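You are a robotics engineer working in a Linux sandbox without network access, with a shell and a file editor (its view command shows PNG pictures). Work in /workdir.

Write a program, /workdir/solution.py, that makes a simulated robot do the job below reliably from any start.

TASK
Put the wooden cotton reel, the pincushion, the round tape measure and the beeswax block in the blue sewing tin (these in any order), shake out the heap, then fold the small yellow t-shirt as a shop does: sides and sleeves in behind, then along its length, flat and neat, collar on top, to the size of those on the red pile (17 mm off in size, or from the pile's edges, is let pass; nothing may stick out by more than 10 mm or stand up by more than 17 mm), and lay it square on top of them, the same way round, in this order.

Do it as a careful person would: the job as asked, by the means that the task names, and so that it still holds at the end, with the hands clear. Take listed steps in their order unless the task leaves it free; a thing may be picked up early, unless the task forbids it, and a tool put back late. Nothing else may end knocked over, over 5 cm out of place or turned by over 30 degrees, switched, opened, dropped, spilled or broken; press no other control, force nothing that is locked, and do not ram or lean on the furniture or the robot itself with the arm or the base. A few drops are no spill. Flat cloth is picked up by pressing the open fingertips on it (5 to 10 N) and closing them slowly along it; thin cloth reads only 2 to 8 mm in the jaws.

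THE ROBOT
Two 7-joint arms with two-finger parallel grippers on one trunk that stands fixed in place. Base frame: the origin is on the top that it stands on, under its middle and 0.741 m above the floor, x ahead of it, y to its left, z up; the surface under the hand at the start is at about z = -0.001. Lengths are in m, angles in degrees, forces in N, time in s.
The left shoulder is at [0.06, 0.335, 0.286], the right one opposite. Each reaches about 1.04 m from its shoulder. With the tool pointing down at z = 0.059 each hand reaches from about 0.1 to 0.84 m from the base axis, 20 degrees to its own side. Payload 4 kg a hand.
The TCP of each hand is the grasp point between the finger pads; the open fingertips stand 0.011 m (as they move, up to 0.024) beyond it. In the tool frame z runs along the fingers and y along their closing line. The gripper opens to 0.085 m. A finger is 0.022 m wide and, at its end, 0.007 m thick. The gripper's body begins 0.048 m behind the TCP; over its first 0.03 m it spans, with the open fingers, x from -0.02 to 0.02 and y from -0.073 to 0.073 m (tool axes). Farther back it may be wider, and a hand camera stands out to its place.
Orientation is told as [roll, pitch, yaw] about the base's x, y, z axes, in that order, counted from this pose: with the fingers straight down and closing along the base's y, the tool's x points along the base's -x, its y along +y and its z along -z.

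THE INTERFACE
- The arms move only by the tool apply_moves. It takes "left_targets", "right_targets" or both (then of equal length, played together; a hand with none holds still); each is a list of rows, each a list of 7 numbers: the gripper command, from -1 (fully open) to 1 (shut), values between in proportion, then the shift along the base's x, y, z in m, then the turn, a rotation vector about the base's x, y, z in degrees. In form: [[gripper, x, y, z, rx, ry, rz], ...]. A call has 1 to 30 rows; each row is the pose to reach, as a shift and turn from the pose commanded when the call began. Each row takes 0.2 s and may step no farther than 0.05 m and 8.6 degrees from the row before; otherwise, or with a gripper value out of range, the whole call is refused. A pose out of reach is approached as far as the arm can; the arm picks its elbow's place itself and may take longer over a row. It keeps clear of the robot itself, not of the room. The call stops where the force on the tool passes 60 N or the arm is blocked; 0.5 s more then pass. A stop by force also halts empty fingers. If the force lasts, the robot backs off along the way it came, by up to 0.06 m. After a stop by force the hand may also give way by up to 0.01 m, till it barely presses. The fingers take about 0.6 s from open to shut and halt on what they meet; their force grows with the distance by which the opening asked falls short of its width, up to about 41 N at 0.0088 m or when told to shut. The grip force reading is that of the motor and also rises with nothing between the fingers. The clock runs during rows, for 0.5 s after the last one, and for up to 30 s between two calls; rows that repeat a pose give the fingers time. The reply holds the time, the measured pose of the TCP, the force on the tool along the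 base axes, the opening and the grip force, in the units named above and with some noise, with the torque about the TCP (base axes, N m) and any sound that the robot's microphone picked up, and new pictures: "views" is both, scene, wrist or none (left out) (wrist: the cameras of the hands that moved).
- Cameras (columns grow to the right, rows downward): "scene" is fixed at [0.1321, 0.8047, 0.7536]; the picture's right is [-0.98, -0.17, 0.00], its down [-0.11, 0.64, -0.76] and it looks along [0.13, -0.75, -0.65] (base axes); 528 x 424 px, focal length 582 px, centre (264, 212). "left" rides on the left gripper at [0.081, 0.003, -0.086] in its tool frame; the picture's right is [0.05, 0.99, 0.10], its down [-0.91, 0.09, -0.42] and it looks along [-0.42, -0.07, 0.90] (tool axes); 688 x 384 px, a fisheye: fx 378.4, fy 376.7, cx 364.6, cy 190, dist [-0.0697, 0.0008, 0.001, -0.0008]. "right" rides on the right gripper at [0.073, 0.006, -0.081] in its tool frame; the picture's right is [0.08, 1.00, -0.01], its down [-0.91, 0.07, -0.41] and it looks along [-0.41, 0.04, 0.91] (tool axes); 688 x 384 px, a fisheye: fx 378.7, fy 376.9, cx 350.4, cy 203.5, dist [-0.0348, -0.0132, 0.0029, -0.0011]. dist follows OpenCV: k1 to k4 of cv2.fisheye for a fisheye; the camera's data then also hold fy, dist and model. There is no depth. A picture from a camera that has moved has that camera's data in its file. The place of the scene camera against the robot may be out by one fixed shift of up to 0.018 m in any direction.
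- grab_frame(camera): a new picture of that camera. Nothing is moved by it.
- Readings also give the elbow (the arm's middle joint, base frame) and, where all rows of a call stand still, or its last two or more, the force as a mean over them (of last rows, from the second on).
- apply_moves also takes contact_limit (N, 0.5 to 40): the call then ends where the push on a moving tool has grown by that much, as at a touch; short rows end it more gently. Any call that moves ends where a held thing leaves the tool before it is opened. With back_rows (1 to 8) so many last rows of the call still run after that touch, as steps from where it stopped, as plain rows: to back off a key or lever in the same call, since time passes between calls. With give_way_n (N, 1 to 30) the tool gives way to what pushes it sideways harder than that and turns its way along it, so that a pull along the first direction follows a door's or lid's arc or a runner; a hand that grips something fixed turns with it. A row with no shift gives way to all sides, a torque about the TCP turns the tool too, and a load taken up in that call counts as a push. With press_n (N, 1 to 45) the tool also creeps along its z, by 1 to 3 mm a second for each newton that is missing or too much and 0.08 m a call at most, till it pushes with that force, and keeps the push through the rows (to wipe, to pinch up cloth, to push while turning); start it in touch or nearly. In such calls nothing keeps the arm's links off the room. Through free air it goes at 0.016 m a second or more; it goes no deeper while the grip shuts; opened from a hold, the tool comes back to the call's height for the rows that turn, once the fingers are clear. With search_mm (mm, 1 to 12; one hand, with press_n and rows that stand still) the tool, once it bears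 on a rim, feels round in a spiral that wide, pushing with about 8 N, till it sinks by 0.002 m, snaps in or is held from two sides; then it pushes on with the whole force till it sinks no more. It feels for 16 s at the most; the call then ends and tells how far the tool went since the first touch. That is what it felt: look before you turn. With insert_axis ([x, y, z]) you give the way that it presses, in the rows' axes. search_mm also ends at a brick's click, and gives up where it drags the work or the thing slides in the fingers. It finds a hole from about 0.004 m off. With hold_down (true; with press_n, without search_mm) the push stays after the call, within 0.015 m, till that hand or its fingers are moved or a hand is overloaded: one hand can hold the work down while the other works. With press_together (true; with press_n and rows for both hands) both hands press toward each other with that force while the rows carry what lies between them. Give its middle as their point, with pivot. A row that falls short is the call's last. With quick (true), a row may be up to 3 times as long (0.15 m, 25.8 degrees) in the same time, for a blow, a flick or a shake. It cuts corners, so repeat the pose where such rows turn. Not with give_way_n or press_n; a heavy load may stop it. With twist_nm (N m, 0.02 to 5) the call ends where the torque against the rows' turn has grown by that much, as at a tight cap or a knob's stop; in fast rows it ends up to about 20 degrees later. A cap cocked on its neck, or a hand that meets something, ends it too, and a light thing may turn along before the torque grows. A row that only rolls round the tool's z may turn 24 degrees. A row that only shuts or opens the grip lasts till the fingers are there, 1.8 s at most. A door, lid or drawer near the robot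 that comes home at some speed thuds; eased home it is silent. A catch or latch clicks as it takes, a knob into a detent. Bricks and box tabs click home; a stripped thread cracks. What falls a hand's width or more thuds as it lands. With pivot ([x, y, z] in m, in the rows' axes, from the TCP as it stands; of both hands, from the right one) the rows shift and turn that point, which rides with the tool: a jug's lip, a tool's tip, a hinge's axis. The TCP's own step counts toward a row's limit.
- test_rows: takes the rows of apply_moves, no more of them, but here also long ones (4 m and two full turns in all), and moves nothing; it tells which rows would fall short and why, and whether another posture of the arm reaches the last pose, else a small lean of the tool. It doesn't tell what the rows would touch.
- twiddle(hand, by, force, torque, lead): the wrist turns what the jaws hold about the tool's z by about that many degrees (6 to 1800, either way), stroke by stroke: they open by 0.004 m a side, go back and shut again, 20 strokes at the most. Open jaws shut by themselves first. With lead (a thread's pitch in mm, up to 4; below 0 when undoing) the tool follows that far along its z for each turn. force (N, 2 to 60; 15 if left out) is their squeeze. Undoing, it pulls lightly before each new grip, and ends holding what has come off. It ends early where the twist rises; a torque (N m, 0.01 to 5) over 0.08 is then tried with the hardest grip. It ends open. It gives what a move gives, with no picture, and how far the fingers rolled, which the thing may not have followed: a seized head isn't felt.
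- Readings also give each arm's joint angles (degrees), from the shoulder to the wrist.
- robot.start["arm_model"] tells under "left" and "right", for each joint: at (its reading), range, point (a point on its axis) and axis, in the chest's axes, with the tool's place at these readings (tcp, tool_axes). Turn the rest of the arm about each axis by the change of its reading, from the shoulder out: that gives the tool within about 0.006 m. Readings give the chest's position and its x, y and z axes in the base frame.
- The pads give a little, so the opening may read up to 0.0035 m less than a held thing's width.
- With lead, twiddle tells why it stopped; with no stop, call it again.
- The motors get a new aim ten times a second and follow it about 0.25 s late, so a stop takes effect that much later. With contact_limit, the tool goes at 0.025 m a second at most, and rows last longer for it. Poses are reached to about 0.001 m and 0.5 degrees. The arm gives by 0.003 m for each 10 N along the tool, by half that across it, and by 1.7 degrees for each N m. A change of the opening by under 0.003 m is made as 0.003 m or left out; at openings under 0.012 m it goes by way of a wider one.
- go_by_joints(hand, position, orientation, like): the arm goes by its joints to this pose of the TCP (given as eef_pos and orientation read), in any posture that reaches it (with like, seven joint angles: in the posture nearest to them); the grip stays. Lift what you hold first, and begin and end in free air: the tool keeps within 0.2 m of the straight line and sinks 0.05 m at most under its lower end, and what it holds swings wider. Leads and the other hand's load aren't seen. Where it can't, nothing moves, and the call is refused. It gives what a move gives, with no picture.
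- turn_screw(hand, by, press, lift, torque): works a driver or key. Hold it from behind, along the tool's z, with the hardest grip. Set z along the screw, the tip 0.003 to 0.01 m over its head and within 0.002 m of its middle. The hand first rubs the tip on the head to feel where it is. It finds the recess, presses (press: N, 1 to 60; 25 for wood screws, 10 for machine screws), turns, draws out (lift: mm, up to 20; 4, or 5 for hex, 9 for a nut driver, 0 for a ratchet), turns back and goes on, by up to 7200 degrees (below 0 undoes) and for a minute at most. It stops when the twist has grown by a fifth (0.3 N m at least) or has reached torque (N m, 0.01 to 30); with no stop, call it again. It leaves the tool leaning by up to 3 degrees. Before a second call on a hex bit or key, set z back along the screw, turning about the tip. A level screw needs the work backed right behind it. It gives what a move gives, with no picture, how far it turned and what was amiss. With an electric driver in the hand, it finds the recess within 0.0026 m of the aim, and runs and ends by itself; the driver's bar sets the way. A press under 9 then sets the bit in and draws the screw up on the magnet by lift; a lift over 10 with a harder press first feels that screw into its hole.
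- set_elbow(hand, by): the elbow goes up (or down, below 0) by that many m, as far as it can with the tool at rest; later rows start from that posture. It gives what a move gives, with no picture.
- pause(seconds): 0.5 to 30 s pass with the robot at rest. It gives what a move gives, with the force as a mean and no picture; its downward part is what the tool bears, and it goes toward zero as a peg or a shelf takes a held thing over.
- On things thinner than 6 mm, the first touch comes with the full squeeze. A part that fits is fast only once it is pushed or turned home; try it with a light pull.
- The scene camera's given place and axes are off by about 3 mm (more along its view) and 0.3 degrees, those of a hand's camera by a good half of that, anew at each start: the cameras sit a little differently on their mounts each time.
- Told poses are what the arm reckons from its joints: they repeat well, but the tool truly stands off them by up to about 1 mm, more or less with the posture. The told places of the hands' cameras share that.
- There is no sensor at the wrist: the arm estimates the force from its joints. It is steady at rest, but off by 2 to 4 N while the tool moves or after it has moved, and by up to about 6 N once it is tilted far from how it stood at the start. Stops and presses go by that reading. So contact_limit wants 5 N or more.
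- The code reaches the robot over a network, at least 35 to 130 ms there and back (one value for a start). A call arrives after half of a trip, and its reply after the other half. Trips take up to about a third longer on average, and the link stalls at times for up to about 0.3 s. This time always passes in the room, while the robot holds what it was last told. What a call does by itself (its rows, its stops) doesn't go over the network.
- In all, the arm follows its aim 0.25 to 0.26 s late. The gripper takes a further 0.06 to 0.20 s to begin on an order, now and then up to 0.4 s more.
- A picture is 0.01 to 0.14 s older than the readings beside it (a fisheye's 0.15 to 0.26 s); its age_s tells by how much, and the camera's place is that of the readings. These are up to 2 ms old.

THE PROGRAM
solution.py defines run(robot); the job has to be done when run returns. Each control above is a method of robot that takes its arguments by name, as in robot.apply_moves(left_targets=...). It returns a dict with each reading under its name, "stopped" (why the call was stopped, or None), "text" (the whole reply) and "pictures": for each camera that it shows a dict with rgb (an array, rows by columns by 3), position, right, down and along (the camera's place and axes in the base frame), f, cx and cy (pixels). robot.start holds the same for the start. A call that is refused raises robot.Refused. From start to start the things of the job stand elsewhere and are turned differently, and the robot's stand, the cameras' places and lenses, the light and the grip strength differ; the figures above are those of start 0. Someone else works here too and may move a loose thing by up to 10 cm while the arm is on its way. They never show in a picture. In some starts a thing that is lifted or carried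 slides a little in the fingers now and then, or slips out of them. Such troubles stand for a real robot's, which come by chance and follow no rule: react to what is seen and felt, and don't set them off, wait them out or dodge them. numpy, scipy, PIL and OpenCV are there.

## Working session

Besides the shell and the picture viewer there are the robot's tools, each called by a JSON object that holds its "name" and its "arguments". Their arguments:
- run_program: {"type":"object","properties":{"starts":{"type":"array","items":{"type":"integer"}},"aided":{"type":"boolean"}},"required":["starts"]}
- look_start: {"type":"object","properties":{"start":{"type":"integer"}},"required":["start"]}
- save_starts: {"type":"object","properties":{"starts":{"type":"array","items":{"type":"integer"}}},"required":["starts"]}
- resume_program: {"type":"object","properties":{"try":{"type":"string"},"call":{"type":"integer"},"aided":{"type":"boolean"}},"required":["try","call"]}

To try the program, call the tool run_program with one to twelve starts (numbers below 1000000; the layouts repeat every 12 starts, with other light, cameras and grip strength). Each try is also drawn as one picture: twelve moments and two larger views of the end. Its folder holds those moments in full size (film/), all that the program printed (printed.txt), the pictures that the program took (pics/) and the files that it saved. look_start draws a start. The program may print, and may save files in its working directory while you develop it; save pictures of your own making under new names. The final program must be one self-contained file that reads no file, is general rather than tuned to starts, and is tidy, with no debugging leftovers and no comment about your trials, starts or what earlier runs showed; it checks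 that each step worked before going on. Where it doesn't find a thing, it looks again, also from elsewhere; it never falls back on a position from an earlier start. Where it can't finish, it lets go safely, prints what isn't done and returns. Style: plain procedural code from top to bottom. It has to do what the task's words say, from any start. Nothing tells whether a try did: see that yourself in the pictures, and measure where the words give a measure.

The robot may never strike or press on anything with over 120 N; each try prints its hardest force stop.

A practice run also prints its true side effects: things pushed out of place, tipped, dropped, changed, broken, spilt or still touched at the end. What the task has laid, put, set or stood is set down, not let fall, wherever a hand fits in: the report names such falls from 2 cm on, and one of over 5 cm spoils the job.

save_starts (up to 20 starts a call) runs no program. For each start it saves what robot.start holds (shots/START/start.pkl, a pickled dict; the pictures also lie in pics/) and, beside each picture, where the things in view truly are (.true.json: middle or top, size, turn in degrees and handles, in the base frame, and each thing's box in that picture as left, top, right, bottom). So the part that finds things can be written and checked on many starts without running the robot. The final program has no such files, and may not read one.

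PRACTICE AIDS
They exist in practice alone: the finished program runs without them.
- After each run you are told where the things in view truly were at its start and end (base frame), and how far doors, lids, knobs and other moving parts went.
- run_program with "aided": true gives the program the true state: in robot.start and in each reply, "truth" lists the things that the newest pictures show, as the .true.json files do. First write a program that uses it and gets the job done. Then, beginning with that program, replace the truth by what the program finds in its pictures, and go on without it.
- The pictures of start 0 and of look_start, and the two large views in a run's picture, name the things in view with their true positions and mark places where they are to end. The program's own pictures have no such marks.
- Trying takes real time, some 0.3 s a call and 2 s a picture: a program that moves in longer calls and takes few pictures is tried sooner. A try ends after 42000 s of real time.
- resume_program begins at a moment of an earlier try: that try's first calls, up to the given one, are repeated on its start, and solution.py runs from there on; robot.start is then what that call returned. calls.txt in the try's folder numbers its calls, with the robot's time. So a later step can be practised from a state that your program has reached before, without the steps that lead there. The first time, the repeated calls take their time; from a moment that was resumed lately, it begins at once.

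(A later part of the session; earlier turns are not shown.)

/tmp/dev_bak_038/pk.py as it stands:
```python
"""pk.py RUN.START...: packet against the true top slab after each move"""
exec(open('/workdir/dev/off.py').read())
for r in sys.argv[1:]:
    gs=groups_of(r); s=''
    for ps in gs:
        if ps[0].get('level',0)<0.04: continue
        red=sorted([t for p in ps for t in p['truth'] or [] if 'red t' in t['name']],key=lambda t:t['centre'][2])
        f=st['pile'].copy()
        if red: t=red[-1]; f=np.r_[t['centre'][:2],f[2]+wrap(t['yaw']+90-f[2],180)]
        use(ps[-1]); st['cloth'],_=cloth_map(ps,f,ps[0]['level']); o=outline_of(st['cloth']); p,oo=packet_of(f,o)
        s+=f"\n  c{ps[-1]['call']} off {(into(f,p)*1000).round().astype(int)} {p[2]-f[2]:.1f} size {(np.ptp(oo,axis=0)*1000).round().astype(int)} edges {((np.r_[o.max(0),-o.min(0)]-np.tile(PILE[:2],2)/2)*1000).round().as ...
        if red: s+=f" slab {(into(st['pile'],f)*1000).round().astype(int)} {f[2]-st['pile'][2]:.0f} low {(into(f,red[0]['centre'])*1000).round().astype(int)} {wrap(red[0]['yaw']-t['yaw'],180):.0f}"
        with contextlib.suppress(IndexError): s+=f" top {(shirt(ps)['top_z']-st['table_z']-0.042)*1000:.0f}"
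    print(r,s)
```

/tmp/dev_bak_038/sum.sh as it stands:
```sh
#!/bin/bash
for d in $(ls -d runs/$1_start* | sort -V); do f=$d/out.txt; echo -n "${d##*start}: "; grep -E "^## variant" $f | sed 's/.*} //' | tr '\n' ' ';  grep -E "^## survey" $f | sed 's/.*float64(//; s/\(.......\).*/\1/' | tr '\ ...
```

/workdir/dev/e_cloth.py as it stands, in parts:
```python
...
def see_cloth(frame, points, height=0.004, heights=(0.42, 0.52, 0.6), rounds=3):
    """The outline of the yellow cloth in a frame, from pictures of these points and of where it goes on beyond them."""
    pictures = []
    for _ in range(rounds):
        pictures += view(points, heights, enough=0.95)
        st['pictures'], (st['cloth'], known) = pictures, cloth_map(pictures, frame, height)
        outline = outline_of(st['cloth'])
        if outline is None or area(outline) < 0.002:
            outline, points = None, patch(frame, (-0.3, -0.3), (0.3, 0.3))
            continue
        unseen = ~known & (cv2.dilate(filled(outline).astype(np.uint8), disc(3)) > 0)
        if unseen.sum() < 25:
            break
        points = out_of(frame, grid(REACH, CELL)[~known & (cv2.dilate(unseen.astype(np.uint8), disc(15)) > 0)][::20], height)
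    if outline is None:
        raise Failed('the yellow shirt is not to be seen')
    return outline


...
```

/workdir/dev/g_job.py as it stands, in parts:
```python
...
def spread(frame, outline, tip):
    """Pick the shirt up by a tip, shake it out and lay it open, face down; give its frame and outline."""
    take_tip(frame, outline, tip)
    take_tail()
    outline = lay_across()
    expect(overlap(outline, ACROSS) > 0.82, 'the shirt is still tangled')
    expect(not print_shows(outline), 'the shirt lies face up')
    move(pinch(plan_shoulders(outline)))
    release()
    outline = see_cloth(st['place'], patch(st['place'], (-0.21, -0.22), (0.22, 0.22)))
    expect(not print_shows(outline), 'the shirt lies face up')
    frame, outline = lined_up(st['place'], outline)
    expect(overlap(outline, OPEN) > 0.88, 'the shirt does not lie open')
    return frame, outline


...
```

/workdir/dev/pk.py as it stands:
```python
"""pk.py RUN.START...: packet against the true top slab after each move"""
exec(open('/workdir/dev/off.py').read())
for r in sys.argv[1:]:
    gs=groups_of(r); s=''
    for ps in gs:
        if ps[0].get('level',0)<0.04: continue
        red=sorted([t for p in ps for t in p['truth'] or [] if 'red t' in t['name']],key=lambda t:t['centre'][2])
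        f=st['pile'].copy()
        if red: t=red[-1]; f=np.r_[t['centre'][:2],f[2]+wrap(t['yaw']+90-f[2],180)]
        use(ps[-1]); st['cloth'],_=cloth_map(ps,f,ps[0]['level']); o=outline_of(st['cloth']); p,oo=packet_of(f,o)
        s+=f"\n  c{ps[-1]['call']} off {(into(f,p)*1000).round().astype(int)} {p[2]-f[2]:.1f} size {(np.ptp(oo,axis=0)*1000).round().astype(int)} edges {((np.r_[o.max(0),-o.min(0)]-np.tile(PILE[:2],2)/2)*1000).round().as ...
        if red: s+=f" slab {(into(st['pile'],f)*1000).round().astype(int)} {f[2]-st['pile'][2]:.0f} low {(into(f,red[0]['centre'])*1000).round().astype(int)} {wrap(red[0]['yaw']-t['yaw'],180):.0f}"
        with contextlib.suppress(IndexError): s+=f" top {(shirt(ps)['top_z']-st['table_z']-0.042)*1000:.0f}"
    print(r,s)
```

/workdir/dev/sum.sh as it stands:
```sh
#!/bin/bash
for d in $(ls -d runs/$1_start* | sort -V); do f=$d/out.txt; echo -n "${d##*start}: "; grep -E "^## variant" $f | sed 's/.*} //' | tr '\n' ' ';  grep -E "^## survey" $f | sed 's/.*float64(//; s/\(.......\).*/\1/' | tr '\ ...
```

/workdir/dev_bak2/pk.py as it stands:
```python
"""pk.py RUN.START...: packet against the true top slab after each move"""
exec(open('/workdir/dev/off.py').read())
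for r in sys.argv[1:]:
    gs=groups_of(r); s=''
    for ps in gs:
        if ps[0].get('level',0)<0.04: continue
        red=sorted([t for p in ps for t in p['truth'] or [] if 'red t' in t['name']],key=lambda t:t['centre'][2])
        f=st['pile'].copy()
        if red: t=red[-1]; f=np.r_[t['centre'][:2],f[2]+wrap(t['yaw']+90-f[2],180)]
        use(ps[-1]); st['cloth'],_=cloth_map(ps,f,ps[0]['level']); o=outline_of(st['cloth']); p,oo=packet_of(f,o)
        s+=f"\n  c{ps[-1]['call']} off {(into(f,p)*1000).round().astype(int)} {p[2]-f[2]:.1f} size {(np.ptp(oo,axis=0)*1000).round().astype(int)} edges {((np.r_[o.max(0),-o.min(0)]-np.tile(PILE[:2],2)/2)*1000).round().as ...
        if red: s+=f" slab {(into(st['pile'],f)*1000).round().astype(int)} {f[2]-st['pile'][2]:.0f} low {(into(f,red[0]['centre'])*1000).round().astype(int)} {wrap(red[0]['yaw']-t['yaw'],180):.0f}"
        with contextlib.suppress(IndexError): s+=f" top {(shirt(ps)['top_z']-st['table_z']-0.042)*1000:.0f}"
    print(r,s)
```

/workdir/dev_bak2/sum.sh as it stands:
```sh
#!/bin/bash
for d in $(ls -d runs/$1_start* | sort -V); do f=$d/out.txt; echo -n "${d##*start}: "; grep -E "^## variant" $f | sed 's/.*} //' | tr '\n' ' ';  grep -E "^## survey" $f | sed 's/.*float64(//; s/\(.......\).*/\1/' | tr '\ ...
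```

{"name": "run_program", "arguments": {"starts": [0,1,2,3,4,5,6,7,9,11,16,19], "aided": true}}

```text
start 0: the program ran to its end; ended at 752 s after 297 calls; force stops 0; side effects: none; picture: runs/039_start0/film.png
truly, at the start (base frame, m): wooden cotton reel middle [0.423, 0.25, 0.031], turned 168.0 degrees; blue sewing tin inside top [0.415, 0.13, 0.014], turned 97.0 degrees; pincushion middle [0.454, 0.296, 0.03], turned 8.0 degrees; round tape measure middle [0.363, 0.304, 0.019], turned -3.0 degrees; beeswax block middle [0.333, 0.249, 0.02], turned 60.0 degrees; small yellow t-shirt middle [0.125, 0.166, 0.031], its own corners (two of the hem, then the upper outer ends) [[0.135, 0.086, 0.001], [0.121, 0.158, 0.001], [0.223, 0.223, 0.0], [0.051, 0.104, 0.0]], the middle of its top edge [0.142, 0.253, 0.005], 21% lying open; blue sewing tin middle [0.415, 0.13, 0.028], turned 97.0 degrees; mending board middle [0.407, 0.199, 0.005], turned -83.0 degrees; folded red t-shirt middle [0.081, 0.527, 0.031], turned -99.0 degrees; dark willow basket middle [0.402, -0.233, 0.037], turned 14.0 degrees; folded red t-shirt middle [0.08, 0.523, 0.009], turned -101.0 degrees
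truly, at the end (base frame, m): wooden cotton reel middle [0.699, -0.163, 0.024], turned 83.0 degrees; blue sewing tin inside top [0.656, -0.135, 0.003], turned 10.0 degrees; pincushion middle [0.682, -0.101, 0.023], turned -64.0 degrees; round tape measure middle [0.618, -0.115, 0.012], turned -30.0 degrees; beeswax block middle [0.636, -0.179, 0.013], turned 11.0 degrees; small yellow t-shirt middle [0.333, 0.207, 0.015], its own corners (two of the hem, then the upper outer ends) [[0.34, -0.065, 0.003], [0.376, 0.09, 0.017], [0.321, 0.399, 0.014], [0.531, 0.205, 0.003]], the middle of its top edge [0.326, 0.36, 0.001], 49% lying open; dark willow basket middle [0.402, -0.233, 0.037], turned 14.0 degrees; mending board middle [0.407, 0.199, 0.005], turned -83.0 degrees; blue sewing tin middle [0.656, -0.135, 0.017], turned 10.0 degrees; folded red t-shirt middle [0.021, 0.55, 0.031], turned -101.0 degrees; folded red t-shirt middle [0.039, 0.541, 0.009], turned -102.0 degrees

start 1: the program ran to its end; ended at 70 s after 39 calls; force stops 0; side effects: none; picture: runs/039_start1/film.png
truly, at the start (base frame, m): wooden cotton reel middle [0.469, 0.173, 0.023], turned -149.0 degrees; blue sewing tin inside top [0.49, 0.042, 0.006], turned 107.0 degrees; pincushion middle [0.472, 0.23, 0.022], turned 50.0 degrees; round tape measure middle [0.393, 0.204, 0.011], turned -54.0 degrees; beeswax block middle [0.424, 0.135, 0.012], turned 85.0 degrees; small yellow t-shirt middle [0.168, 0.163, 0.023], its own corners (two of the hem, then the upper outer ends) [[0.149, 0.084, -0.007], [0.162, 0.157, -0.008], [0.28, 0.183, -0.008], [0.078, 0.129, -0.008]], the middle of its top edge [0.213, 0.239, -0.003], 21% lying open; blue sewing tin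 middle [0.49, 0.042, 0.02], turned 107.0 degrees; blue shorts middle [0.417, 0.742, 0.043], its own corners (two of the hem, then the upper outer ends) [[0.432, 0.802, 0.012], [0.341, 0.737, 0.012], [0.316, 0.751, 0.037], [0.416, 0.843, 0.016]], the middle of its top edge [0.336, 0.712, 0.056], 19% lying open; dark willow basket middle [0.391, -0.208, 0.029], turned 12.0 degrees; mending board middle [0.469, 0.109, -0.003], turned -73.0 degrees; wicker basket middle [0.409, 0.736, 0.029], turned 25.0 degrees
truly, at the end (base frame, m): wooden cotton reel middle [0.469, 0.173, 0.023], turned -149.0 degrees; blue sewing tin inside top [0.49, 0.042, 0.006], turned 107.0 degrees; pincushion middle [0.472, 0.23, 0.022], turned 50.0 degrees; round tape measure middle [0.393, 0.204, 0.011], turned -54.0 degrees; beeswax block middle [0.424, 0.135, 0.012], turned 85.0 degrees; small yellow t-shirt middle [0.168, 0.163, 0.023], its own corners (two of the hem, then the upper outer ends) [[0.149, 0.084, -0.007], [0.162, 0.157, -0.008], [0.28, 0.183, -0.008], [0.078, 0.129, -0.008]], the middle of its top edge [0.213, 0.239, -0.003], 21% lying open; folded red t-shirt middle [0.116, 0.533, 0.022], turned -98.0 degrees; folded red t-shirt middle [0.117, 0.522, 0.001], turned -99.0 degrees; dark willow basket middle [0.391, -0.208, 0.029], turned 12.0 degrees

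start 2: the program ran to its end; ended at 691 s after 269 calls; force stops 0; side effects: tee pile was pushed out of place; picture: runs/039_start2/film.png
truly, at the start (base frame, m): wooden cotton reel middle [0.481, 0.24, 0.025], turned 55.0 degrees; blue sewing tin inside top [0.45, 0.138, 0.008], turned -84.0 degrees; pincushion middle [0.45, 0.32, 0.024], turned -138.0 degrees; round tape measure middle [0.371, 0.301, 0.013], turned 22.0 degrees; beeswax block middle [0.368, 0.236, 0.014], turned 25.0 degrees; small yellow t-shirt middle [0.153, 0.093, 0.024], its own corners (two of the hem, then the upper outer ends) [[0.177, 0.015, -0.006], [0.151, 0.084, -0.006], [0.242, 0.165, -0.006], [0.091, 0.02, -0.006]], the middle of its top edge [0.155, 0.182, -0.002], 21% lying open; blue sewing tin middle [0.45, 0.138, 0.021], turned -84.0 degrees; mending board middle [0.439, 0.198, -0.002], turned -78.0 degrees; dark willow basket middle [0.403, -0.25, 0.03], turned -20.0 degrees; blue shorts middle [0.331, 0.847, 0.044], its own corners (two of the hem, then the upper outer ends) [[0.353, 0.905, 0.014], [0.255, 0.852, 0.014], [0.232, 0.868, 0.038], [0.342, 0.947, 0.017]], the middle of its top edge [0.247, 0.827, 0.058], 20% lying open
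truly, at the end (base frame, m): wooden cotton reel middle [0.483, 0.176, 0.029], turned 54.0 degrees; blue sewing tin inside top [0.448, 0.139, 0.008], turned -83.0 degrees; pincushion middle [0.412, 0.167, 0.028], turned -93.0 degrees; round tape measure middle [0.424, 0.105, 0.017], turned 21.0 degrees; beeswax block middle [0.488, 0.112, 0.018], turned 7.0 degrees; small yellow t-shirt middle [0.07, 0.545, 0.045], its own corners (two of the hem, then the upper outer ends) [[0.197, 0.547, 0.019], [0.169, 0.497, 0.042], [0.109, 0.491, 0.051], [0.103, 0.525, 0.059]], the middle of its top edge [0.143, 0.58, 0.045], 29% lying open; blue sewing tin middle [0.448, 0.139, 0.021], turned -83.0 degrees; mending board middle [0.426, 0.192, -0.002], turned -79.0 degrees; blue shorts middle [0.324, 0.849, 0.045], its own corners (two of the hem, then the upper outer ends) [[0.347, 0.908, 0.014], [0.249, 0.854, 0.014], [0.225, 0.87, 0.038], [0.336, 0.95, 0.017]], the middle of its top edge [0.241, 0.83, 0.058], 19% lying open; folded red t-shirt middle [0.055, 0.55, 0.024], turned -95.0 degrees; wicker basket middle [0.316, 0.844, 0.03], turned 19.0 degrees

start 3: the program ran to its end; ended at 869 s after 338 calls; force stops 0; side effects: none; picture: runs/039_start3/film.png
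truly, at the start (base frame, m): wooden cotton reel middle [0.513, 0.202, 0.025], turned 99.0 degrees; blue sewing tin inside top [0.463, 0.102, 0.008], turned 91.0 degrees; pincushion middle [0.515, 0.264, 0.024], turned -179.0 degrees; round tape measure middle [0.406, 0.274, 0.013], turned 10.0 degrees; beeswax block middle [0.405, 0.216, 0.014], turned -171.0 degrees; small yellow t-shirt middle [0.213, 0.087, 0.024], its own corners (two of the hem, then the upper outer ends) [[0.209, 0.006, -0.006], [0.208, 0.08, -0.006], [0.321, 0.125, -0.006], [0.13, 0.04, -0.006]], the middle of its top edge [0.246, 0.17, -0.002], 21% lying open; blue sewing tin middle [0.463, 0.102, 0.021], turned 91.0 degrees; mending board middle [0.451, 0.16, -0.002], turned -90.0 degrees; folded red t-shirt middle [0.205, 0.502, 0.024], turned -85.0 degrees; dark willow basket middle [0.346, -0.235, 0.03], turned 30.0 degrees; folded red t-shirt middle [0.209, 0.503, 0.003], turned -86.0 degrees
truly, at the end (base frame, m): wooden cotton reel middle [0.587, 0.791, 0.018], turned -173.0 degrees; blue sewing tin inside top [0.616, 0.753, -0.003], turned 178.0 degrees; pincushion middle [0.585, 0.723, 0.017], turned -92.0 degrees; round tape measure middle [0.648, 0.723, 0.006], turned 97.0 degrees; beeswax block middle [0.646, 0.791, 0.007], turned -92.0 degrees; small yellow t-shirt middle [0.426, 0.149, 0.014], its own corners (two of the hem, then the upper outer ends) [[0.363, -0.041, 0.002], [0.378, 0.023, 0.016], [0.294, 0.189, 0.003], [0.605, 0.099, -0.006]], the middle of its top edge [0.477, 0.323, 0.006], 50% lying open; mending board middle [0.466, 0.157, -0.002], turned -88.0 degrees; folded red t-shirt middle [0.193, 0.502, 0.024], turned -84.0 degrees; folded red t-shirt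 middle [0.204, 0.503, 0.003], turned -85.0 degrees

start 4: the program ran to its end; ended at 1055 s after 393 calls; force stops 0; side effects: none; picture: runs/039_start4/film.png
truly, at the start (base frame, m): wooden cotton reel middle [0.48, -0.374, 0.026], turned -80.0 degrees; blue sewing tin inside top [0.448, -0.483, 0.009], turned 88.0 degrees; pincushion middle [0.503, -0.293, 0.025], turned -141.0 degrees; round tape measure middle [0.422, -0.298, 0.014], turned -178.0 degrees; beeswax block middle [0.394, -0.371, 0.015], turned -83.0 degrees; small yellow t-shirt middle [0.158, -0.46, 0.026], its own corners (two of the hem, then the upper outer ends) [[0.159, -0.541, -0.004], [0.154, -0.467, -0.005], [0.263, -0.415, -0.005], [0.078, -0.513, -0.005]], the middle of its top edge [0.184, -0.375, 0.0], 21% lying open; blue sewing tin middle [0.448, -0.483, 0.023], turned 88.0 degrees; mending board middle [0.45, -0.413, 0.0], turned -92.0 degrees; blue shorts middle [0.388, 0.218, 0.046], its own corners (two of the hem, then the upper outer ends) [[0.399, 0.28, 0.015], [0.312, 0.209, 0.015], [0.286, 0.221, 0.04], [0.38, 0.319, 0.019]], the middle of its top edge [0.309, 0.184, 0.059], 19% lying open; folded red t-shirt middle [0.201, -0.106, 0.025], turned -79.0 degrees
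truly, at the end (base frame, m): wooden cotton reel middle [0.606, -0.831, 0.019], turned -169.0 degrees; blue sewing tin inside top [0.582, -0.793, -0.002], turned -1.0 degrees; pincushion middle [0.611, -0.758, 0.018], turned 130.0 degrees; round tape measure middle [0.547, -0.76, 0.007], turned 94.0 degrees; beeswax block middle [0.546, -0.827, 0.008], turned 178.0 degrees; small yellow t-shirt middle [0.489, -0.189, 0.026], its own corners (two of the hem, then the upper outer ends) [[0.422, -0.141, 0.001], [0.451, -0.173, 0.007], [0.497, -0.26, 0.018], [0.578, -0.123, -0.005]], the middle of its top edge [0.513, -0.208, 0.009], 19% lying open; blue sewing tin middle [0.582, -0.793, 0.012], turned -1.0 degrees; mending board middle [0.45, -0.413, 0.0], turned -92.0 degrees; dark willow basket middle [0.284, -0.821, 0.032], turned 0.0 degrees; folded red t-shirt middle [0.171, -0.115, 0.025], turned -77.0 degrees; folded red t-shirt middle [0.198, -0.107, 0.004], turned -80.0 degrees

start 5: the program ran to its end; ended at 901 s after 343 calls; force stops 0; side effects: none; picture: runs/039_start5/film.png
truly, at the start (base frame, m): wooden cotton reel middle [0.493, 0.154, 0.031], turned 51.0 degrees; blue sewing tin inside top [0.452, 0.039, 0.014], turned 84.0 degrees; pincushion middle [0.533, 0.203, 0.03], turned 24.0 degrees; round tape measure middle [0.419, 0.219, 0.019], turned 4.0 degrees; beeswax block middle [0.435, 0.147, 0.02], turned -155.0 degrees; small yellow t-shirt middle [0.152, 0.1, 0.03], its own corners (two of the hem, then the upper outer ends) [[0.172, 0.021, 0.0], [0.15, 0.092, 0.0], [0.243, 0.169, 0.0], [0.087, 0.03, 0.0]], the middle of its top edge [0.158, 0.189, 0.005], 21% lying open; blue sewing tin middle [0.452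, 0.039, 0.027], turned 84.0 degrees; mending board middle [0.459, 0.108, 0.004], turned -96.0 degrees; dark willow basket middle [0.339, -0.324, 0.036], turned -1.0 degrees; folded red t-shirt middle [0.179, 0.505, 0.03], turned -104.0 degrees; folded red t-shirt middle [0.179, 0.497, 0.009], turned -105.0 degrees
truly, at the end (base frame, m): wooden cotton reel middle [0.673, 0.659, 0.024], turned 139.0 degrees; blue sewing tin inside top [0.683, 0.706, 0.003], turned 126.0 degrees; pincushion middle [0.726, 0.701, 0.023], turned 66.0 degrees; round tape measure middle [0.69, 0.751, 0.012], turned 45.0 degrees; beeswax block middle [0.635, 0.713, 0.013], turned -143.0 degrees; small yellow t-shirt middle [0.364, 0.153, 0.013], its own corners (two of the hem, then the upper outer ends) [[0.27, -0.099, 0.011], [0.494, 0.03, 0.019], [0.407, 0.331, 0.015], [0.509, 0.142, 0.015]], the middle of its top edge [0.315, 0.301, 0.005], 46% lying open; mending board middle [0.453, 0.11, 0.004], turned -99.0 degrees; folded red t-shirt middle [0.155, 0.514, 0.03], turned -106.0 degrees; folded red t-shirt middle [0.177, 0.497, 0.009], turned -105.0 degrees

start 6: the program ran to its end; ended at 882 s after 346 calls; force stops 0; side effects: none; picture: runs/039_start6/film.png
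truly, at the start (base frame, m): wooden cotton reel middle [0.471, 0.147, 0.023], turned 156.0 degrees; blue sewing tin inside top [0.478, 0.024, 0.006], turned 124.0 degrees; pincushion middle [0.439, 0.198, 0.022], turned 138.0 degrees; round tape measure middle [0.38, 0.166, 0.011], turned 160.0 degrees; beeswax block middle [0.386, 0.081, 0.012], turned -141.0 degrees; small yellow t-shirt middle [0.184, 0.113, 0.023], its own corners (two of the hem, then the upper outer ends) [[0.181, 0.032, -0.007], [0.18, 0.105, -0.007], [0.292, 0.151, -0.008], [0.102, 0.064, -0.008]], the middle of its top edge [0.217, 0.196, -0.004], 21% lying open; blue sewing tin middle [0.478, 0.024, 0.02], turned 124.0 degrees; mending board middle [0.452, 0.078, -0.003], turned -67.0 degrees; blue shorts middle [0.444, 0.724, 0.043], its own corners (two of the hem, then the upper outer ends) [[0.507, 0.717, 0.012], [0.43, 0.798, 0.012], [0.44, 0.825, 0.037], [0.544, 0.738, 0.016]], the middle of its top edge [0.405, 0.8, 0.056], 20% lying open; dark willow basket middle [0.297, -0.299, 0.029], turned -14.0 degrees; wicker basket middle [0.437, 0.73, 0.029], turned -57.0 degrees; folded red t-shirt middle [0.171, 0.513, 0.022], turned -82.0 degrees; folded red t-shirt middle [0.176, 0.515, 0.001], turned -84.0 degrees
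truly, at the end (base frame, m): wooden cotton reel middle [0.57, -0.258, 0.016], turned -141.0 degrees; small yellow t-shirt middle [0.384, 0.12, 0.005], its own corners (two of the hem, then the upper outer ends) [[0.425, 0.201, 0.005], [0.287, 0.343, 0.008], [0.558, 0.247, -0.005], [0.339, -0.103, 0.004]], the middle of its top edge [0.487, -0.001, 0.004], 60% lying open; mending board middle [0.452, 0.077, -0.003], turned -67.0 degrees; folded red t-shirt middle [0.168, 0.515, 0.022], turned -79.0 degrees; folded red t-shirt middle [0.174, 0.516, 0.001], turned -81.0 degrees

start 7: the program ran to its end; ended at 682 s after 246 calls; force stops 0; side effects: none; picture: runs/039_start7/film.png
truly, at the start (base frame, m): wooden cotton reel middle [0.332, 0.143, 0.026], turned 35.0 degrees; blue sewing tin inside top [0.395, 0.043, 0.009], turned 142.0 degrees; pincushion middle [0.247, 0.173, 0.025], turned 81.0 degrees; round tape measure middle [0.21, 0.102, 0.014], turned 67.0 degrees; beeswax block middle [0.285, 0.079, 0.015], turned -70.0 degrees; small yellow t-shirt middle [0.171, -0.161, 0.026], its own corners (two of the hem, then the upper outer ends) [[0.237, -0.208, -0.004], [0.174, -0.169, -0.004], [0.196, -0.05, -0.005], [0.167, -0.257, -0.005]], the middle of its top edge [0.117, -0.091, 0.0], 21% lying open; blue sewing tin middle [0.395, 0.043, 0.023], turned 142.0 degrees; dark willow basket middle [0.517, -0.305, 0.032], turned 36.0 degrees; mending board middle [0.33, 0.077, 0.0], turned -33.0 degrees
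truly, at the end (base frame, m): wooden cotton reel middle [0.145, 0.501, 0.019], turned 69.0 degrees; blue sewing tin inside top [0.177, 0.46, -0.002], turned 174.0 degrees; pincushion middle [0.144, 0.433, 0.018], turned 113.0 degrees; round tape measure middle [0.2, 0.43, 0.007], turned 99.0 degrees; beeswax block middle [0.204, 0.496, 0.008], turned -6.0 degrees; small yellow t-shirt middle [-0.107, 0.152, 0.047], its own corners (two of the hem, then the upper outer ends) [[-0.07, 0.229, 0.054], [-0.024, 0.174, 0.047], [-0.083, 0.227, 0.047], [-0.047, 0.125, 0.049]], the middle of its top edge [-0.061, 0.251, 0.043], 27% lying open; folded red t-shirt middle [-0.11, 0.15, 0.026], turned -42.0 degrees; folded red t-shirt middle [-0.108, 0.154, 0.004], turned -43.0 degrees; blue shorts middle [-0.23, 0.429, 0.046], its own corners (two of the hem, then the upper outer ends) [[-0.21, 0.488, 0.016], [-0.305, 0.43, 0.016], [-0.33, 0.446, 0.04], [-0.223, 0.53, 0.019]], the middle of its top edge [-0.313, 0.406, 0.06], 19% lying open; wicker basket middle [-0.238, 0.424, 0.032], turned 21.0 degrees

start 9: the program ran to its end; ended at 728 s after 298 calls; force stops 0; side effects: none; picture: runs/039_start9/film.png
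truly, at the start (base frame, m): wooden cotton reel middle [0.418, 0.3, 0.023], turned 77.0 degrees; blue sewing tin inside top [0.415, 0.177, 0.006], turned 111.0 degrees; pincushion middle [0.396, 0.352, 0.022], turned 87.0 degrees; round tape measure middle [0.289, 0.313, 0.011], turned -104.0 degrees; beeswax block middle [0.313, 0.256, 0.012], turned -174.0 degrees; small yellow t-shirt middle [0.102, 0.154, 0.023], its own corners (two of the hem, then the upper outer ends) [[0.108, 0.073, -0.007], [0.098, 0.146, -0.008], [0.204, 0.205, -0.008], [0.026, 0.096, -0.008]], the middle of its top edge [0.124, 0.24, -0.004], 21% lying open; blue sewing tin middle [0.415, 0.177, 0.02], turned 111.0 degrees; dark willow basket middle [0.348, -0.216, 0.029], turned -11.0 degrees; mending board middle [0.386, 0.233, -0.003], turned -65.0 degrees
truly, at the end (base frame, m): wooden cotton reel middle [0.425, 0.91, 0.016], turned 81.0 degrees; blue sewing tin inside top [0.396, 0.867, -0.005], turned 101.0 degrees; pincushion middle [0.359, 0.895, 0.015], turned 78.0 degrees; round tape measure middle [0.372, 0.836, 0.004], turned -114.0 degrees; beeswax block middle [0.44, 0.846, 0.005], turned -168.0 degrees; small yellow t-shirt middle [0.341, 0.227, 0.003], its own corners (two of the hem, then the upper outer ends) [[0.448, 0.261, 0.019], [0.214, 0.386, 0.011], [0.431, 0.426, 0.0], [0.354, -0.041, -0.004]], the middle of its top edge [0.486, 0.175, 0.004], 61% lying open; mending board middle [0.385, 0.233, -0.003], turned -65.0 degrees; folded red t-shirt middle [-0.009, 0.503, 0.022], turned -77.0 degrees; folded red t-shirt middle [-0.005, 0.5, 0.001], turned -78.0 degrees; blue shorts middle [0.074, 0.806, 0.043], its own corners (two of the hem, then the upper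 outer ends) [[0.1, 0.863, 0.012], [-0.001, 0.815, 0.012], [-0.023, 0.833, 0.037], [0.091, 0.906, 0.016]], the middle of its top edge [-0.01, 0.792, 0.056], 19% lying open

start 11: the program ran to its end; ended at 1115 s after 386 calls; force stops 0; side effects: none; picture: runs/039_start11/film.png
truly, at the start (base frame, m): wooden cotton reel middle [0.36, 0.068, 0.026], turned -79.0 degrees; blue sewing tin inside top [0.39, -0.043, 0.009], turned -46.0 degrees; pincushion middle [0.321, 0.126, 0.025], turned -8.0 degrees; round tape measure middle [0.247, 0.062, 0.014], turned 72.0 degrees; beeswax block middle [0.304, 0.023, 0.015], turned 53.0 degrees; small yellow t-shirt middle [0.094, -0.114, 0.026], its own corners (two of the hem, then the upper outer ends) [[0.133, -0.186, -0.005], [0.094, -0.123, -0.005], [0.167, -0.026, -0.005], [0.048, -0.198, -0.005]], the middle of its top edge [0.079, -0.027, 0.0], 21% lying open; dark willow basket middle [0.471, -0.372, 0.032], turned 4.0 degrees; blue sewing tin middle [0.39, -0.043, 0.023], turned -46.0 degrees; mending board middle [0.352, 0.013, 0.0], turned -48.0 degrees
truly, at the end (base frame, m): wooden cotton reel middle [0.233, 0.504, 0.019], turned -135.0 degrees; blue sewing tin inside top [0.193, 0.483, -0.002], turned -101.0 degrees; pincushion middle [0.164, 0.514, 0.018], turned -50.0 degrees; round tape measure middle [0.162, 0.459, 0.007], turned -27.0 degrees; beeswax block middle [0.228, 0.447, 0.008], turned -11.0 degrees; small yellow t-shirt middle [-0.023, 0.178, 0.041], its own corners (two of the hem, then the upper outer ends) [[0.058, 0.196, 0.026], [0.06, 0.141, 0.017], [-0.031, 0.102, 0.045], [-0.036, 0.24, 0.044]], the middle of its top edge [0.079, 0.163, 0.007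], 24% lying open; folded red t-shirt middle [-0.096, 0.176, 0.025], turned -47.0 degrees; blue shorts middle [-0.178, 0.475, 0.046], its own corners (two of the hem, then the upper outer ends) [[-0.14, 0.525, 0.015], [-0.249, 0.5, 0.015], [-0.267, 0.523, 0.039], [-0.139, 0.568, 0.019]], the middle of its top edge [-0.264, 0.48, 0.059], 20% lying open; folded red t-shirt middle [-0.081, 0.178, 0.004], turned -50.0 degrees; wicker basket middle [-0.187, 0.472, 0.032], turned 2.0 degrees

start 16: the program ran to its end; ended at 752 s after 285 calls; force stops 0; side effects: none; picture: runs/039_start16/film.png
truly, at the start (base frame, m): wooden cotton reel middle [0.48, -0.374, 0.022], turned -80.0 degrees; blue sewing tin inside top [0.448, -0.483, 0.005], turned 88.0 degrees; pincushion middle [0.503, -0.293, 0.021], turned -141.0 degrees; round tape measure middle [0.422, -0.298, 0.01], turned -178.0 degrees; beeswax block middle [0.394, -0.371, 0.011], turned -83.0 degrees; small yellow t-shirt middle [0.158, -0.46, 0.022], its own corners (two of the hem, then the upper outer ends) [[0.159, -0.541, -0.008], [0.154, -0.467, -0.008], [0.263, -0.415, -0.009], [0.078, -0.513, -0.009]], the middle of its top edge [0.184, -0.375, -0.004], 21% lying open; blue sewing tin middle [0.448, -0.483, 0.019], turned 88.0 degrees; blue shorts middle [0.388, 0.218, 0.042], its own corners (two of the hem, then the upper outer ends) [[0.399, 0.28, 0.011], [0.312, 0.209, 0.012], [0.286, 0.221, 0.036], [0.38, 0.319, 0.015]], the middle of its top edge [0.309, 0.184, 0.055], 19% lying open; mending board middle [0.45, -0.413, -0.004], turned -92.0 degrees; wicker basket middle [0.38, 0.212, 0.028], turned 29.0 degrees; folded red t-shirt middle [0.201, -0.106, 0.021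], turned -79.0 degrees; dark willow basket middle [0.284, -0.821, 0.028], turned 0.0 degrees
truly, at the end (base frame, m): wooden cotton reel middle [0.594, -0.806, 0.015], turned -168.0 degrees; blue sewing tin inside top [0.561, -0.771, -0.006], turned -1.0 degrees; pincushion middle [0.591, -0.738, 0.014], turned 131.0 degrees; round tape measure middle [0.528, -0.739, 0.003], turned 94.0 degrees; beeswax block middle [0.529, -0.807, 0.004], turned 179.0 degrees; small yellow t-shirt middle [0.474, -0.391, 0.004], its own corners (two of the hem, then the upper outer ends) [[0.662, -0.498, 0.002], [0.609, -0.21, -0.008], [0.383, -0.176, -0.003], [0.425, -0.608, -0.009]], the middle of its top edge [0.492, -0.395, 0.007], 65% lying open; folded red t-shirt middle [0.201, -0.106, 0.021], turned -79.0 degrees; folded red t-shirt middle [0.205, -0.105, 0.0], turned -80.0 degrees; mending board middle [0.45, -0.413, -0.004], turned -93.0 degrees

start 19: the program ran to its end; ended at 711 s after 240 calls; force stops 0; side effects: none; picture: runs/039_start19/film.png
truly, at the start (base frame, m): wooden cotton reel middle [0.332, 0.143, 0.023], turned 35.0 degrees; blue sewing tin inside top [0.395, 0.043, 0.006], turned 142.0 degrees; pincushion middle [0.247, 0.173, 0.022], turned 81.0 degrees; round tape measure middle [0.21, 0.102, 0.011], turned 67.0 degrees; beeswax block middle [0.285, 0.079, 0.012], turned -70.0 degrees; small yellow t-shirt middle [0.171, -0.161, 0.022], its own corners (two of the hem, then the upper outer ends) [[0.237, -0.208, -0.008], [0.174, -0.169, -0.008], [0.196, -0.05, -0.008], [0.167, -0.257, -0.008]], the middle of its top edge [0.117, -0.091, -0.004], 21% lying open; blue sewing tin middle [0.395, 0.043, 0.019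], turned 142.0 degrees; mending board middle [0.33, 0.077, -0.004], turned -33.0 degrees; dark willow basket middle [0.517, -0.305, 0.028], turned 36.0 degrees
truly, at the end (base frame, m): wooden cotton reel middle [0.21, 0.419, 0.016], turned 68.0 degrees; blue sewing tin inside top [0.238, 0.38, -0.005], turned 175.0 degrees; pincushion middle [0.204, 0.352, 0.015], turned 113.0 degrees; round tape measure middle [0.264, 0.349, 0.004], turned 99.0 degrees; beeswax block middle [0.271, 0.414, 0.005], turned -6.0 degrees; small yellow t-shirt middle [0.189, 0.224, 0.025], its own corners (two of the hem, then the upper outer ends) [[0.136, 0.275, 0.006], [0.127, 0.196, 0.005], [0.215, 0.217, 0.016], [0.203, 0.195, -0.008]], the middle of its top edge [0.228, 0.265, 0.013], 17% lying open; blue sewing tin middle [0.238, 0.38, 0.008], turned 175.0 degrees; mending board middle [0.33, 0.076, -0.004], turned -33.0 degrees; folded red t-shirt middle [-0.11, 0.15, 0.022], turned -42.0 degrees; folded red t-shirt middle [-0.107, 0.154, 0.001], turned -43.0 degrees
```

```bash
cd /workdir; dev/sum.sh 039 2000 | sed 's/cost [0-9]* [a-z_]*;//g; s/\(AGAIN[^;]*;\)\(ov [0-9.]*;\)\{1,3\}/\1/g; s/ov 0//g; s/the //g; s/AGAIN: /!/g; s/put_shirt_away;<run_path>.Failed: shirt could not be folded//; s/shirt is still //g; s/yellow shirt is not to be seen/unseen/g'; tail -14 runs/039_start1/out.txt | cut -c1-160
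```

```text
0: (0, -0.001) -0.0004 .88;.93;.87;.92;.76;!folded shirt is out of shape;!unseen;.49;!tangled;.26;!tangled;.63;!tangled;.54;!tangled; ;real total 3912;
1: (1, -0.009) -0.0089  fill_tin; see_things;<run_path>.Failed: not to be seen: tape measure;real total 77;
2: (2, -0.007) -0.0086 .85;.92;.9;.88;.89;.84;.83;.83;.85;.83;.86;.8;.85;real total 2781;
3: (3, -0.007) -0.0066 .9;.92;.86;.89;.8;.85;.87;.87;!front of shirt is not on top;!unseen;.54;!tangled;.51;!tangled;.63;!tangled;.54;!tangled; ;real total 4523;
4: (4, -0.006) -0.0051 .9;.94;.88;.91;.81;.82;.82;.81;.82;.85;.85;!front of shirt is not on top;!fingers hold more than cloth;!fingers find no cloth;.58;!tangled;.11;!tangled;!cloth left a hand; ;real total 5181;
5: (5, -0.001) -0.0005 .85;.93;.89;.85;.88;.88;.88;.88;.89;.88;.88;.88;.88;!forced;!cloth left a hand;.5;!tangled;.56;!tangled;.53;!tangled;.52;!tangled; ;real total 4600;
6: (6, -0.009) -0.0086 .85;.96;.89;.85;.9;.85;.84;.84;.84;.84;.84;.84;.85;!forced;!cloth left a hand;!unseen;.55;!tangled;.78;!tangled;.71;!tangled; ;real total 4704;
7: (7, -0.006) -0.0058 .91;.94;.91;.84;.88;.9;.91;.9; move_tin; take_over; begin; begin; expect;<run_path>.Failed: arms do not reach;real total 2330;
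9: (9, -0.009) -0.0086 .87;.91;!fingers find no cloth;.51;!tangled;.47;!tangled;!unseen;.7;!tangled;.75;!tangled; ;real total 3759;
11: (11, -0.006) -0.0057 .9;.97;.91;.79;!folded shirt is out of shape;!unseen;.71;!tangled;.35;!tangled;.84;!shirt lies face up;.85;.77;!folded shirt is out of shape; ;real total 5057;
16: (16, -0.01) -0.0096 .75;!tangled;.61;!tangled;!cloth left a hand;.64;!tangled;!fingers find no cloth;.7;!tangled; ;real total 4058;
19: (19, -0.009) -0.0092 .83;!arms do not reach;!arms do not reach;!cloth left a hand;!unseen;!cloth left a hand;!cloth left a hand; ;real total 4172;
    fill_tin()
    ~~~~~~~~^^
  File "solution.py", line 1720, in g
    r = f(*a, **k); log('##', name, 'call', DEV['n'], show(r)); keep(); return r
  File "solution.py", line 967, in fill_tin
    see_things()
    ~~~~~~~~~~^^
  File "solution.py", line 1720, in g
    r = f(*a, **k); log('##', name, 'call', DEV['n'], show(r)); keep(); return r
  File "solution.py", line 905, in see_things
    raise Failed('not to be seen: ' + ', '.join(name for name in SIZES if name not in st['things']))
<run_path>.Failed: not to be seen: tape measure

real total 77
```

```bash
cd /workdir; python3 dev/pk.py 039.0 039.2 039.3 039.4 039.5 039.6 039.7 039.9 039.11 2>&1 | sed 's/  */ /g' | cut -c1-140
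```

```text
039.0 
 c168 off [120 -4] 4.6 size [208 180] edges [ 114 -4 -130 6] slab [-41 12] -2 low [19 -5] -1 top 31
039.2 
 c176 off [110 -13] -9.0 size [222 195] edges [ 110 -6 -104 28] slab [ 2 -1] 1 low [ 20 -11] 0 top 32
 c185 off [47 -2] -4.2 size [220 210] edges [ 44 6 -46 18] slab [2 0] 1 low [ 20 -12] 0 top 37
 c193 off [46 2] -1.7 size [227 218] edges [ 46 16 -41 18] slab [2 0] 1 low [ 20 -12] 0 top 40
 c201 off [44 3] 0.4 size [232 220] edges [ 46 20 -38 16] slab [1 0] 1 low [ 21 -12] 0 top 41
 c209 off [24 3] -2.3 size [244 212] edges [ 33 14 -11 16] slab [1 0] 1 low [ 21 -12] 0 top 39
 c217 off [37 2] 0.4 size [228 214] edges [ 36 14 -32 16] slab [1 0] 1 low [ 21 -12] 0 top 44
 c225 off [27 1] -3.5 size [243 211] edges [ 36 16 -18 14] slab [1 0] 1 low [0 0] 0 top 39
 c235 off [32 3] 1.1 size [218 218] edges [ 27 22 -32 10] slab [1 0] 1 low [0 0] 0 top 45
 c243 off [33 0] -3.1 size [238 218] edges [ 40 20 -25 16] slab [1 0] 1 low [0 0] 0 top 41
039.3 
 c178 off [ 71 -11] -20.7 size [208 186] edges [ 72 6 -64 36] slab [ 4 -3] -0 low [10 -1] -1 top 39
 c187 off [47 -3] -6.9 size [227 191] edges [ 53 0 -44 18] slab [ 3 -3] -0 low [11 -1] -1 top 38
 c196 off [42 -2] -5.3 size [232 190] edges [ 50 0 -36 12] slab [-2 -3] 1 low [11 0] -1 top 39
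 c205 off [34 1] -3.8 size [227 189] edges [ 38 4 -32 8] slab [-2 -3] 1 low [11 0] -1 top 40
 c214 off [26 2] -5.7 size [241 192] edges [ 36 4 -18 6] slab [-2 -3] 1 low [11 0] -1 top 42
039.4 
 c173 off [ 67 -12] 0.3 size [220 182] edges [ 63 -10 -66 8] slab [-1 1] -0 low [28 1] -3 top 36
 c182 off [ 48 -11] -1.8 size [221 183] edges [ 40 -10 -44 6] slab [-2 0] -0 low [28 2] -3 top 41
 c190 off [47 -6] -2.5 size [222 189] edges [ 40 -4 -44 8] slab [-2 0] -0 low [28 2] -3 top 41
 c199 off [36 -2] -1.7 size [213 193] edges [ 27 4 -38 4] slab [-2 0] -0 low [28 2] -3 top 49
 c208 off [23 2] 0.2 size [218 200] edges [ 19 14 -24 2] slab [-2 0] -0 low [28 2] -3 top 48
 c217 off [21 3] -0.3 size [228 202] edges [ 21 14 -16 4] slab [-2 0] -0 low [28 2] -3 top 50
 c227 off [19 2] -2.7 size [228 206] edges [ 21 14 -16 6] slab [-2 0] -0 low [28 2] -3 top 51
 c237 off [19 1] -11.8 size [239 213] edges [21 22 -7 4] slab [-2 0] -0 low [28 2] -3 top 51
039.5 
 c158 off [ 57 -10] 2.4 size [215 181] edges [ 53 -10 -60 10] slab [3 3] -1 low [ 25 -11] 1 top 38
 c165 off [37 -5] -1.0 size [223 181] edges [ 34 -6 -36 6] slab [3 3] -1 low [ 25 -11] 1 top 38
 c171 off [35 -6] -0.6 size [223 184] edges [ 33 -6 -34 8] slab [3 3] -1 low [ 25 -11] 1 top 38
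 c177 off [36 -6] -0.7 size [225 181] edges [ 34 -8 -34 6] slab [3 3] -1 low [ 25 -11] 1 top 38
 c183 off [36 -5] -0.8 size [223 182] edges [ 34 -6 -36 6] slab [3 3] -1 low [ 25 -11] 1 top 38
 c190 off [24 -4] -0.5 size [218 194] edges [ 19 4 -24 6] slab [3 3] -1 low [ 25 -11] 1 top 39
 c197 off [29 -8] 1.3 size [228 202] edges [ 31 6 -25 12] slab [2 3] -1 low [ 26 -10] 1 top 39
 c204 off [22 -6] 0.8 size [223 204] edges [ 21 8 -20 12] slab [2 3] -1 low [ 26 -10] 1 top 40
 c211 off [19 -7] 0.4 size [222 202] edges [ 16 6 -18 12] slab [2 3] -1 low [ 26 -10] 1 top 43
 c218 off [19 -6] 0.5 size [222 202] edges [ 16 6 -18 12] slab [2 3] -1 low [ 26 -10] 1 top 42
039.6 
 c159 off [ 23 -29] -32.5 size [224 186] edges [33 6 3 60] slab [ 8 -1] -5 low [5 0] -2 top 36
 c166 off [ 3 -24] -18.6 size [223 196] edges [12 4 7 56] slab [5 0] -2 low [6 0] -2 top 38
 c173 off [ 1 -18] -14.5 size [227 190] edges [-6 0 7 46] slab [5 0] -2 low [6 0] -2 top 42
 c180 off [ 0 -16] -10.9 size [229 191] edges [-11 -4 7 36] slab [5 0] -2 low [6 0] -2 top 43
 c187 off [ -1 -14] -8.8 size [230 193] edges [-13 -4 5 30] slab [5 0] -2 low [6 0] -2 top 43
 c194 off [ -3 -14] -7.6 size [228 194] edges [-16 -6 5 28] slab [5 0] -2 low [6 0] -2 top 44
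 c201 off [ -1 -14] -6.8 size [227 193] edges [-16 -6 5 28] slab [5 0] -2 low [6 0] -2 top 46
 c208 off [ -2 -14] -6.8 size [227 193] edges [-16 -6 3 28] slab [5 0] -2 low [6 0] -2 top 46
 c215 off [ -6 -14] -4.2 size [226 194] edges [-13 -6 8 24] slab [5 0] -2 low [6 0] -2 top 46
 c224 off [ -5 -13] -4.5 size [228 195] edges [-11 -6 8 22] slab [5 0] -2 low [6 0] -2 top 46
039.7 
 c191 off [ 59 -26] -30.0 size [230 210] edges [ 61 14 -34 52] slab [ 1 -3] -1 low [5 0] -1 top 34
 c205 off [ 32 -14] -16.9 size [216 192] edges [ 44 12 -25 28] slab [ 1 -3] -1 low [0 0] 0 top 34
 c214 off [24 -9] -7.7 size [220 196] edges [ 29 6 -27 20] slab [ 1 -3] -1 low [0 0] 0 top 34
 c223 off [ 8 -3] -1.5 size [226 201] edges [ 8 6 -7 10] slab [ 1 -3] -1 low [0 0] 0 top 34
 c232 off [ 5 -2] -1.1 size [225 201] edges [ 5 6 -4 10] slab [ 1 -3] -1 low [0 0] 0 top 34
039.9 
039.11 
 c182 off [ 58 -40] 3.2 size [219 257] edges [ 44 -8 -46 82] slab [0 3] 1 low [13 -8] -3 top 35
 c371 off [ 58 -44] -7.9 size [222 251] edges [ 42 -14 -50 82] slab [-2 7] -0 low [12 -9] -3 top 34
```

```bash
cd /workdir; python3 dev/sc.py 0.19 1.35 c6 039.5:6,7,8,9,12,16 039.4:6,7,8,9,10,13 039.6:6,7,8,9,10,16 039.7:6,7,8,9,10,11; awk '/## slide/{n++} n<3' runs/039_start5/out.txt | grep -A100 -m1 "## follow" | grep -E "apply|!!|##" | grep -v "overlap\|see_cloth" | sed 's/ q \[[^]]*\]//g; s/  */ /g; s/apply [0-9]*s t [0-9.]*//; s/array//g' | cut -c1-130
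```

```text
## follow_pile call 158 [ 0.157 0.514 346.928]
## sliding_spot call 158 (([-0.071, 0. ]), np.float64(0.02919143243562127))
[160]  +1.4 | l [0.138 0.505 0.051] lean 40 gap 0.0852 F [0.9, -0.3, 0.1]
[161]  +4.0 | l [0.107 0.525 0.045] lean 40 gap 0.0852 F [3.6, -2.2, 3.4]
[162]  +0.8 | l [0.106 0.525 0.064] lean 40 gap 0.0852 F [2.3, 0.3, -0.5]
[163]  +1.1 | l [0.112 0.525 0.151] lean 40 gap 0.0852 F [2.1, -0.6, -1.0]
## slide call 163 
## see_packet call 165 (([ 0.035, -0.007]), -4, ([0.221, 0.183]), ([ 0.03 , -0.004, -0.035, 0.014]))
## follow_pile call 165 [ 0.156 0.517 346.928]
## sliding_spot call 165 (([-0.075, 0.005]), np.float64(0.03435243497801535))
[167]  +1.6 | l [0.015 0.541 0.034] lean 28 gap 0.0852 F [-0.9, 0.5, -1.0]
[168]  +3.2 | l [0.058 0.531 0.083] lean 28 gap 0.0852 F [-1.4, 0.1, -2.3]
[169]  +1.2 | l [0.043 0.534 0.134] lean 28 gap 0.0852 F [-0.1, -0.1, -2.5]
## push_back call 169 
## see_packet call 171 (([ 0.011, -0.01 ]), -3, ([0.222, 0.184]), ([ 0.007, -0.006, -0.012, 0.016]))
## follow_pile call 171 [ 0.153 0.515 346.928]
## sliding_spot call 171 (([-0.074, 0.005]), np.float64(0.03486980455726499))
[173]  +1.6 | l [0.013 0.541 0.034] lean 28 gap 0.0852 F [-1.4, 0.0, -3.3]
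[174]  +3.3 | l [0.057 0.531 0.083] lean 28 gap 0.0852 F [-1.8, -1.4, -2.7]
[175]  +1.2 | l [0.044 0.535 0.134] lean 28 gap 0.0852 F [0.7, -0.5, -1.1]
## push_back call 175 
## see_packet call 177 (([ 0.013, -0.008]), -4, ([0.225, 0.183]), ([ 0.009, -0.004, -0.011, 0.014]))
## follow_pile call 177 [ 0.153 0.515 346.928]
## sliding_spot call 177 (([-0.076, 0.005]), np.float64(0.03335474287700427))
[179]  +1.4 | l [0.014 0.541 0.033] lean 28 gap 0.0852 F [-1.9, -1.8, -1.7]
[180]  +3.2 | l [0.057 0.531 0.084] lean 28 gap 0.0852 F [-0.5, -0.5, -2.8]
[181]  +1.3 | l [0.044 0.535 0.133] lean 28 gap 0.0852 F [-1.5, -2.5, -2.4]
## push_back call 181 
## see_packet call 183 (([ 0.013, -0.007]), -4, ([0.223, 0.183]), ([ 0.008, -0.004, -0.011, 0.014]))
## follow_pile call 183 [ 0.155 0.515 345.928]
## sliding_spot call 183 (([-0.076, 0.005]), np.float64(0.033128200342697325))
[185]  +1.4 | l [0.118 0.525 0.049] lean 28 gap 0.0852 F [-1.3, -1.5, -0.6]
[186]  +3.4 | l [0.098 0.532 0.036] lean 29 gap 0.0864 F [8.0, -1.2, 17.6]
[187]  +0.8 | l [0.093 0.535 0.05 ] lean 28 gap 0.0852 F [-1.0, -1.2, -2.6]
[188]  +1.3 | l [0.083 0.537 0.148] lean 28 gap 0.0852 F [-1.9, -1.3, -1.3]
## slide call 188 
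## see_packet call 190 (([ 0.025, -0.006]), -2, ([0.22 , 0.194]), ([ 0.023, 0. , -0.025, 0.008]))
## follow_pile call 190 [ 0.159 0.514 344.928]
## sliding_spot call 190 (([-0.071, 0. ]), np.float64(0.038236878477770124))
[192]  +1.6 | l [0.11 0.523 0.05 ] lean 40 gap 0.0852 F [-1.6, 0.6, -0.3]
[193]  +2.8 | l [0.107 0.526 0.042] lean 41 gap 0.086 F [3.3, -3.8, 15.1]
[194]  +0.8 | l [0.104 0.528 0.055] lean 40 gap 0.0852 F [-1.6, -1.2, -2.5]
[195]  +1.3 | l [0.09 0.532 0.151] lean 40 gap 0.0852 F [-0.9, 2.0, -2.4]
```

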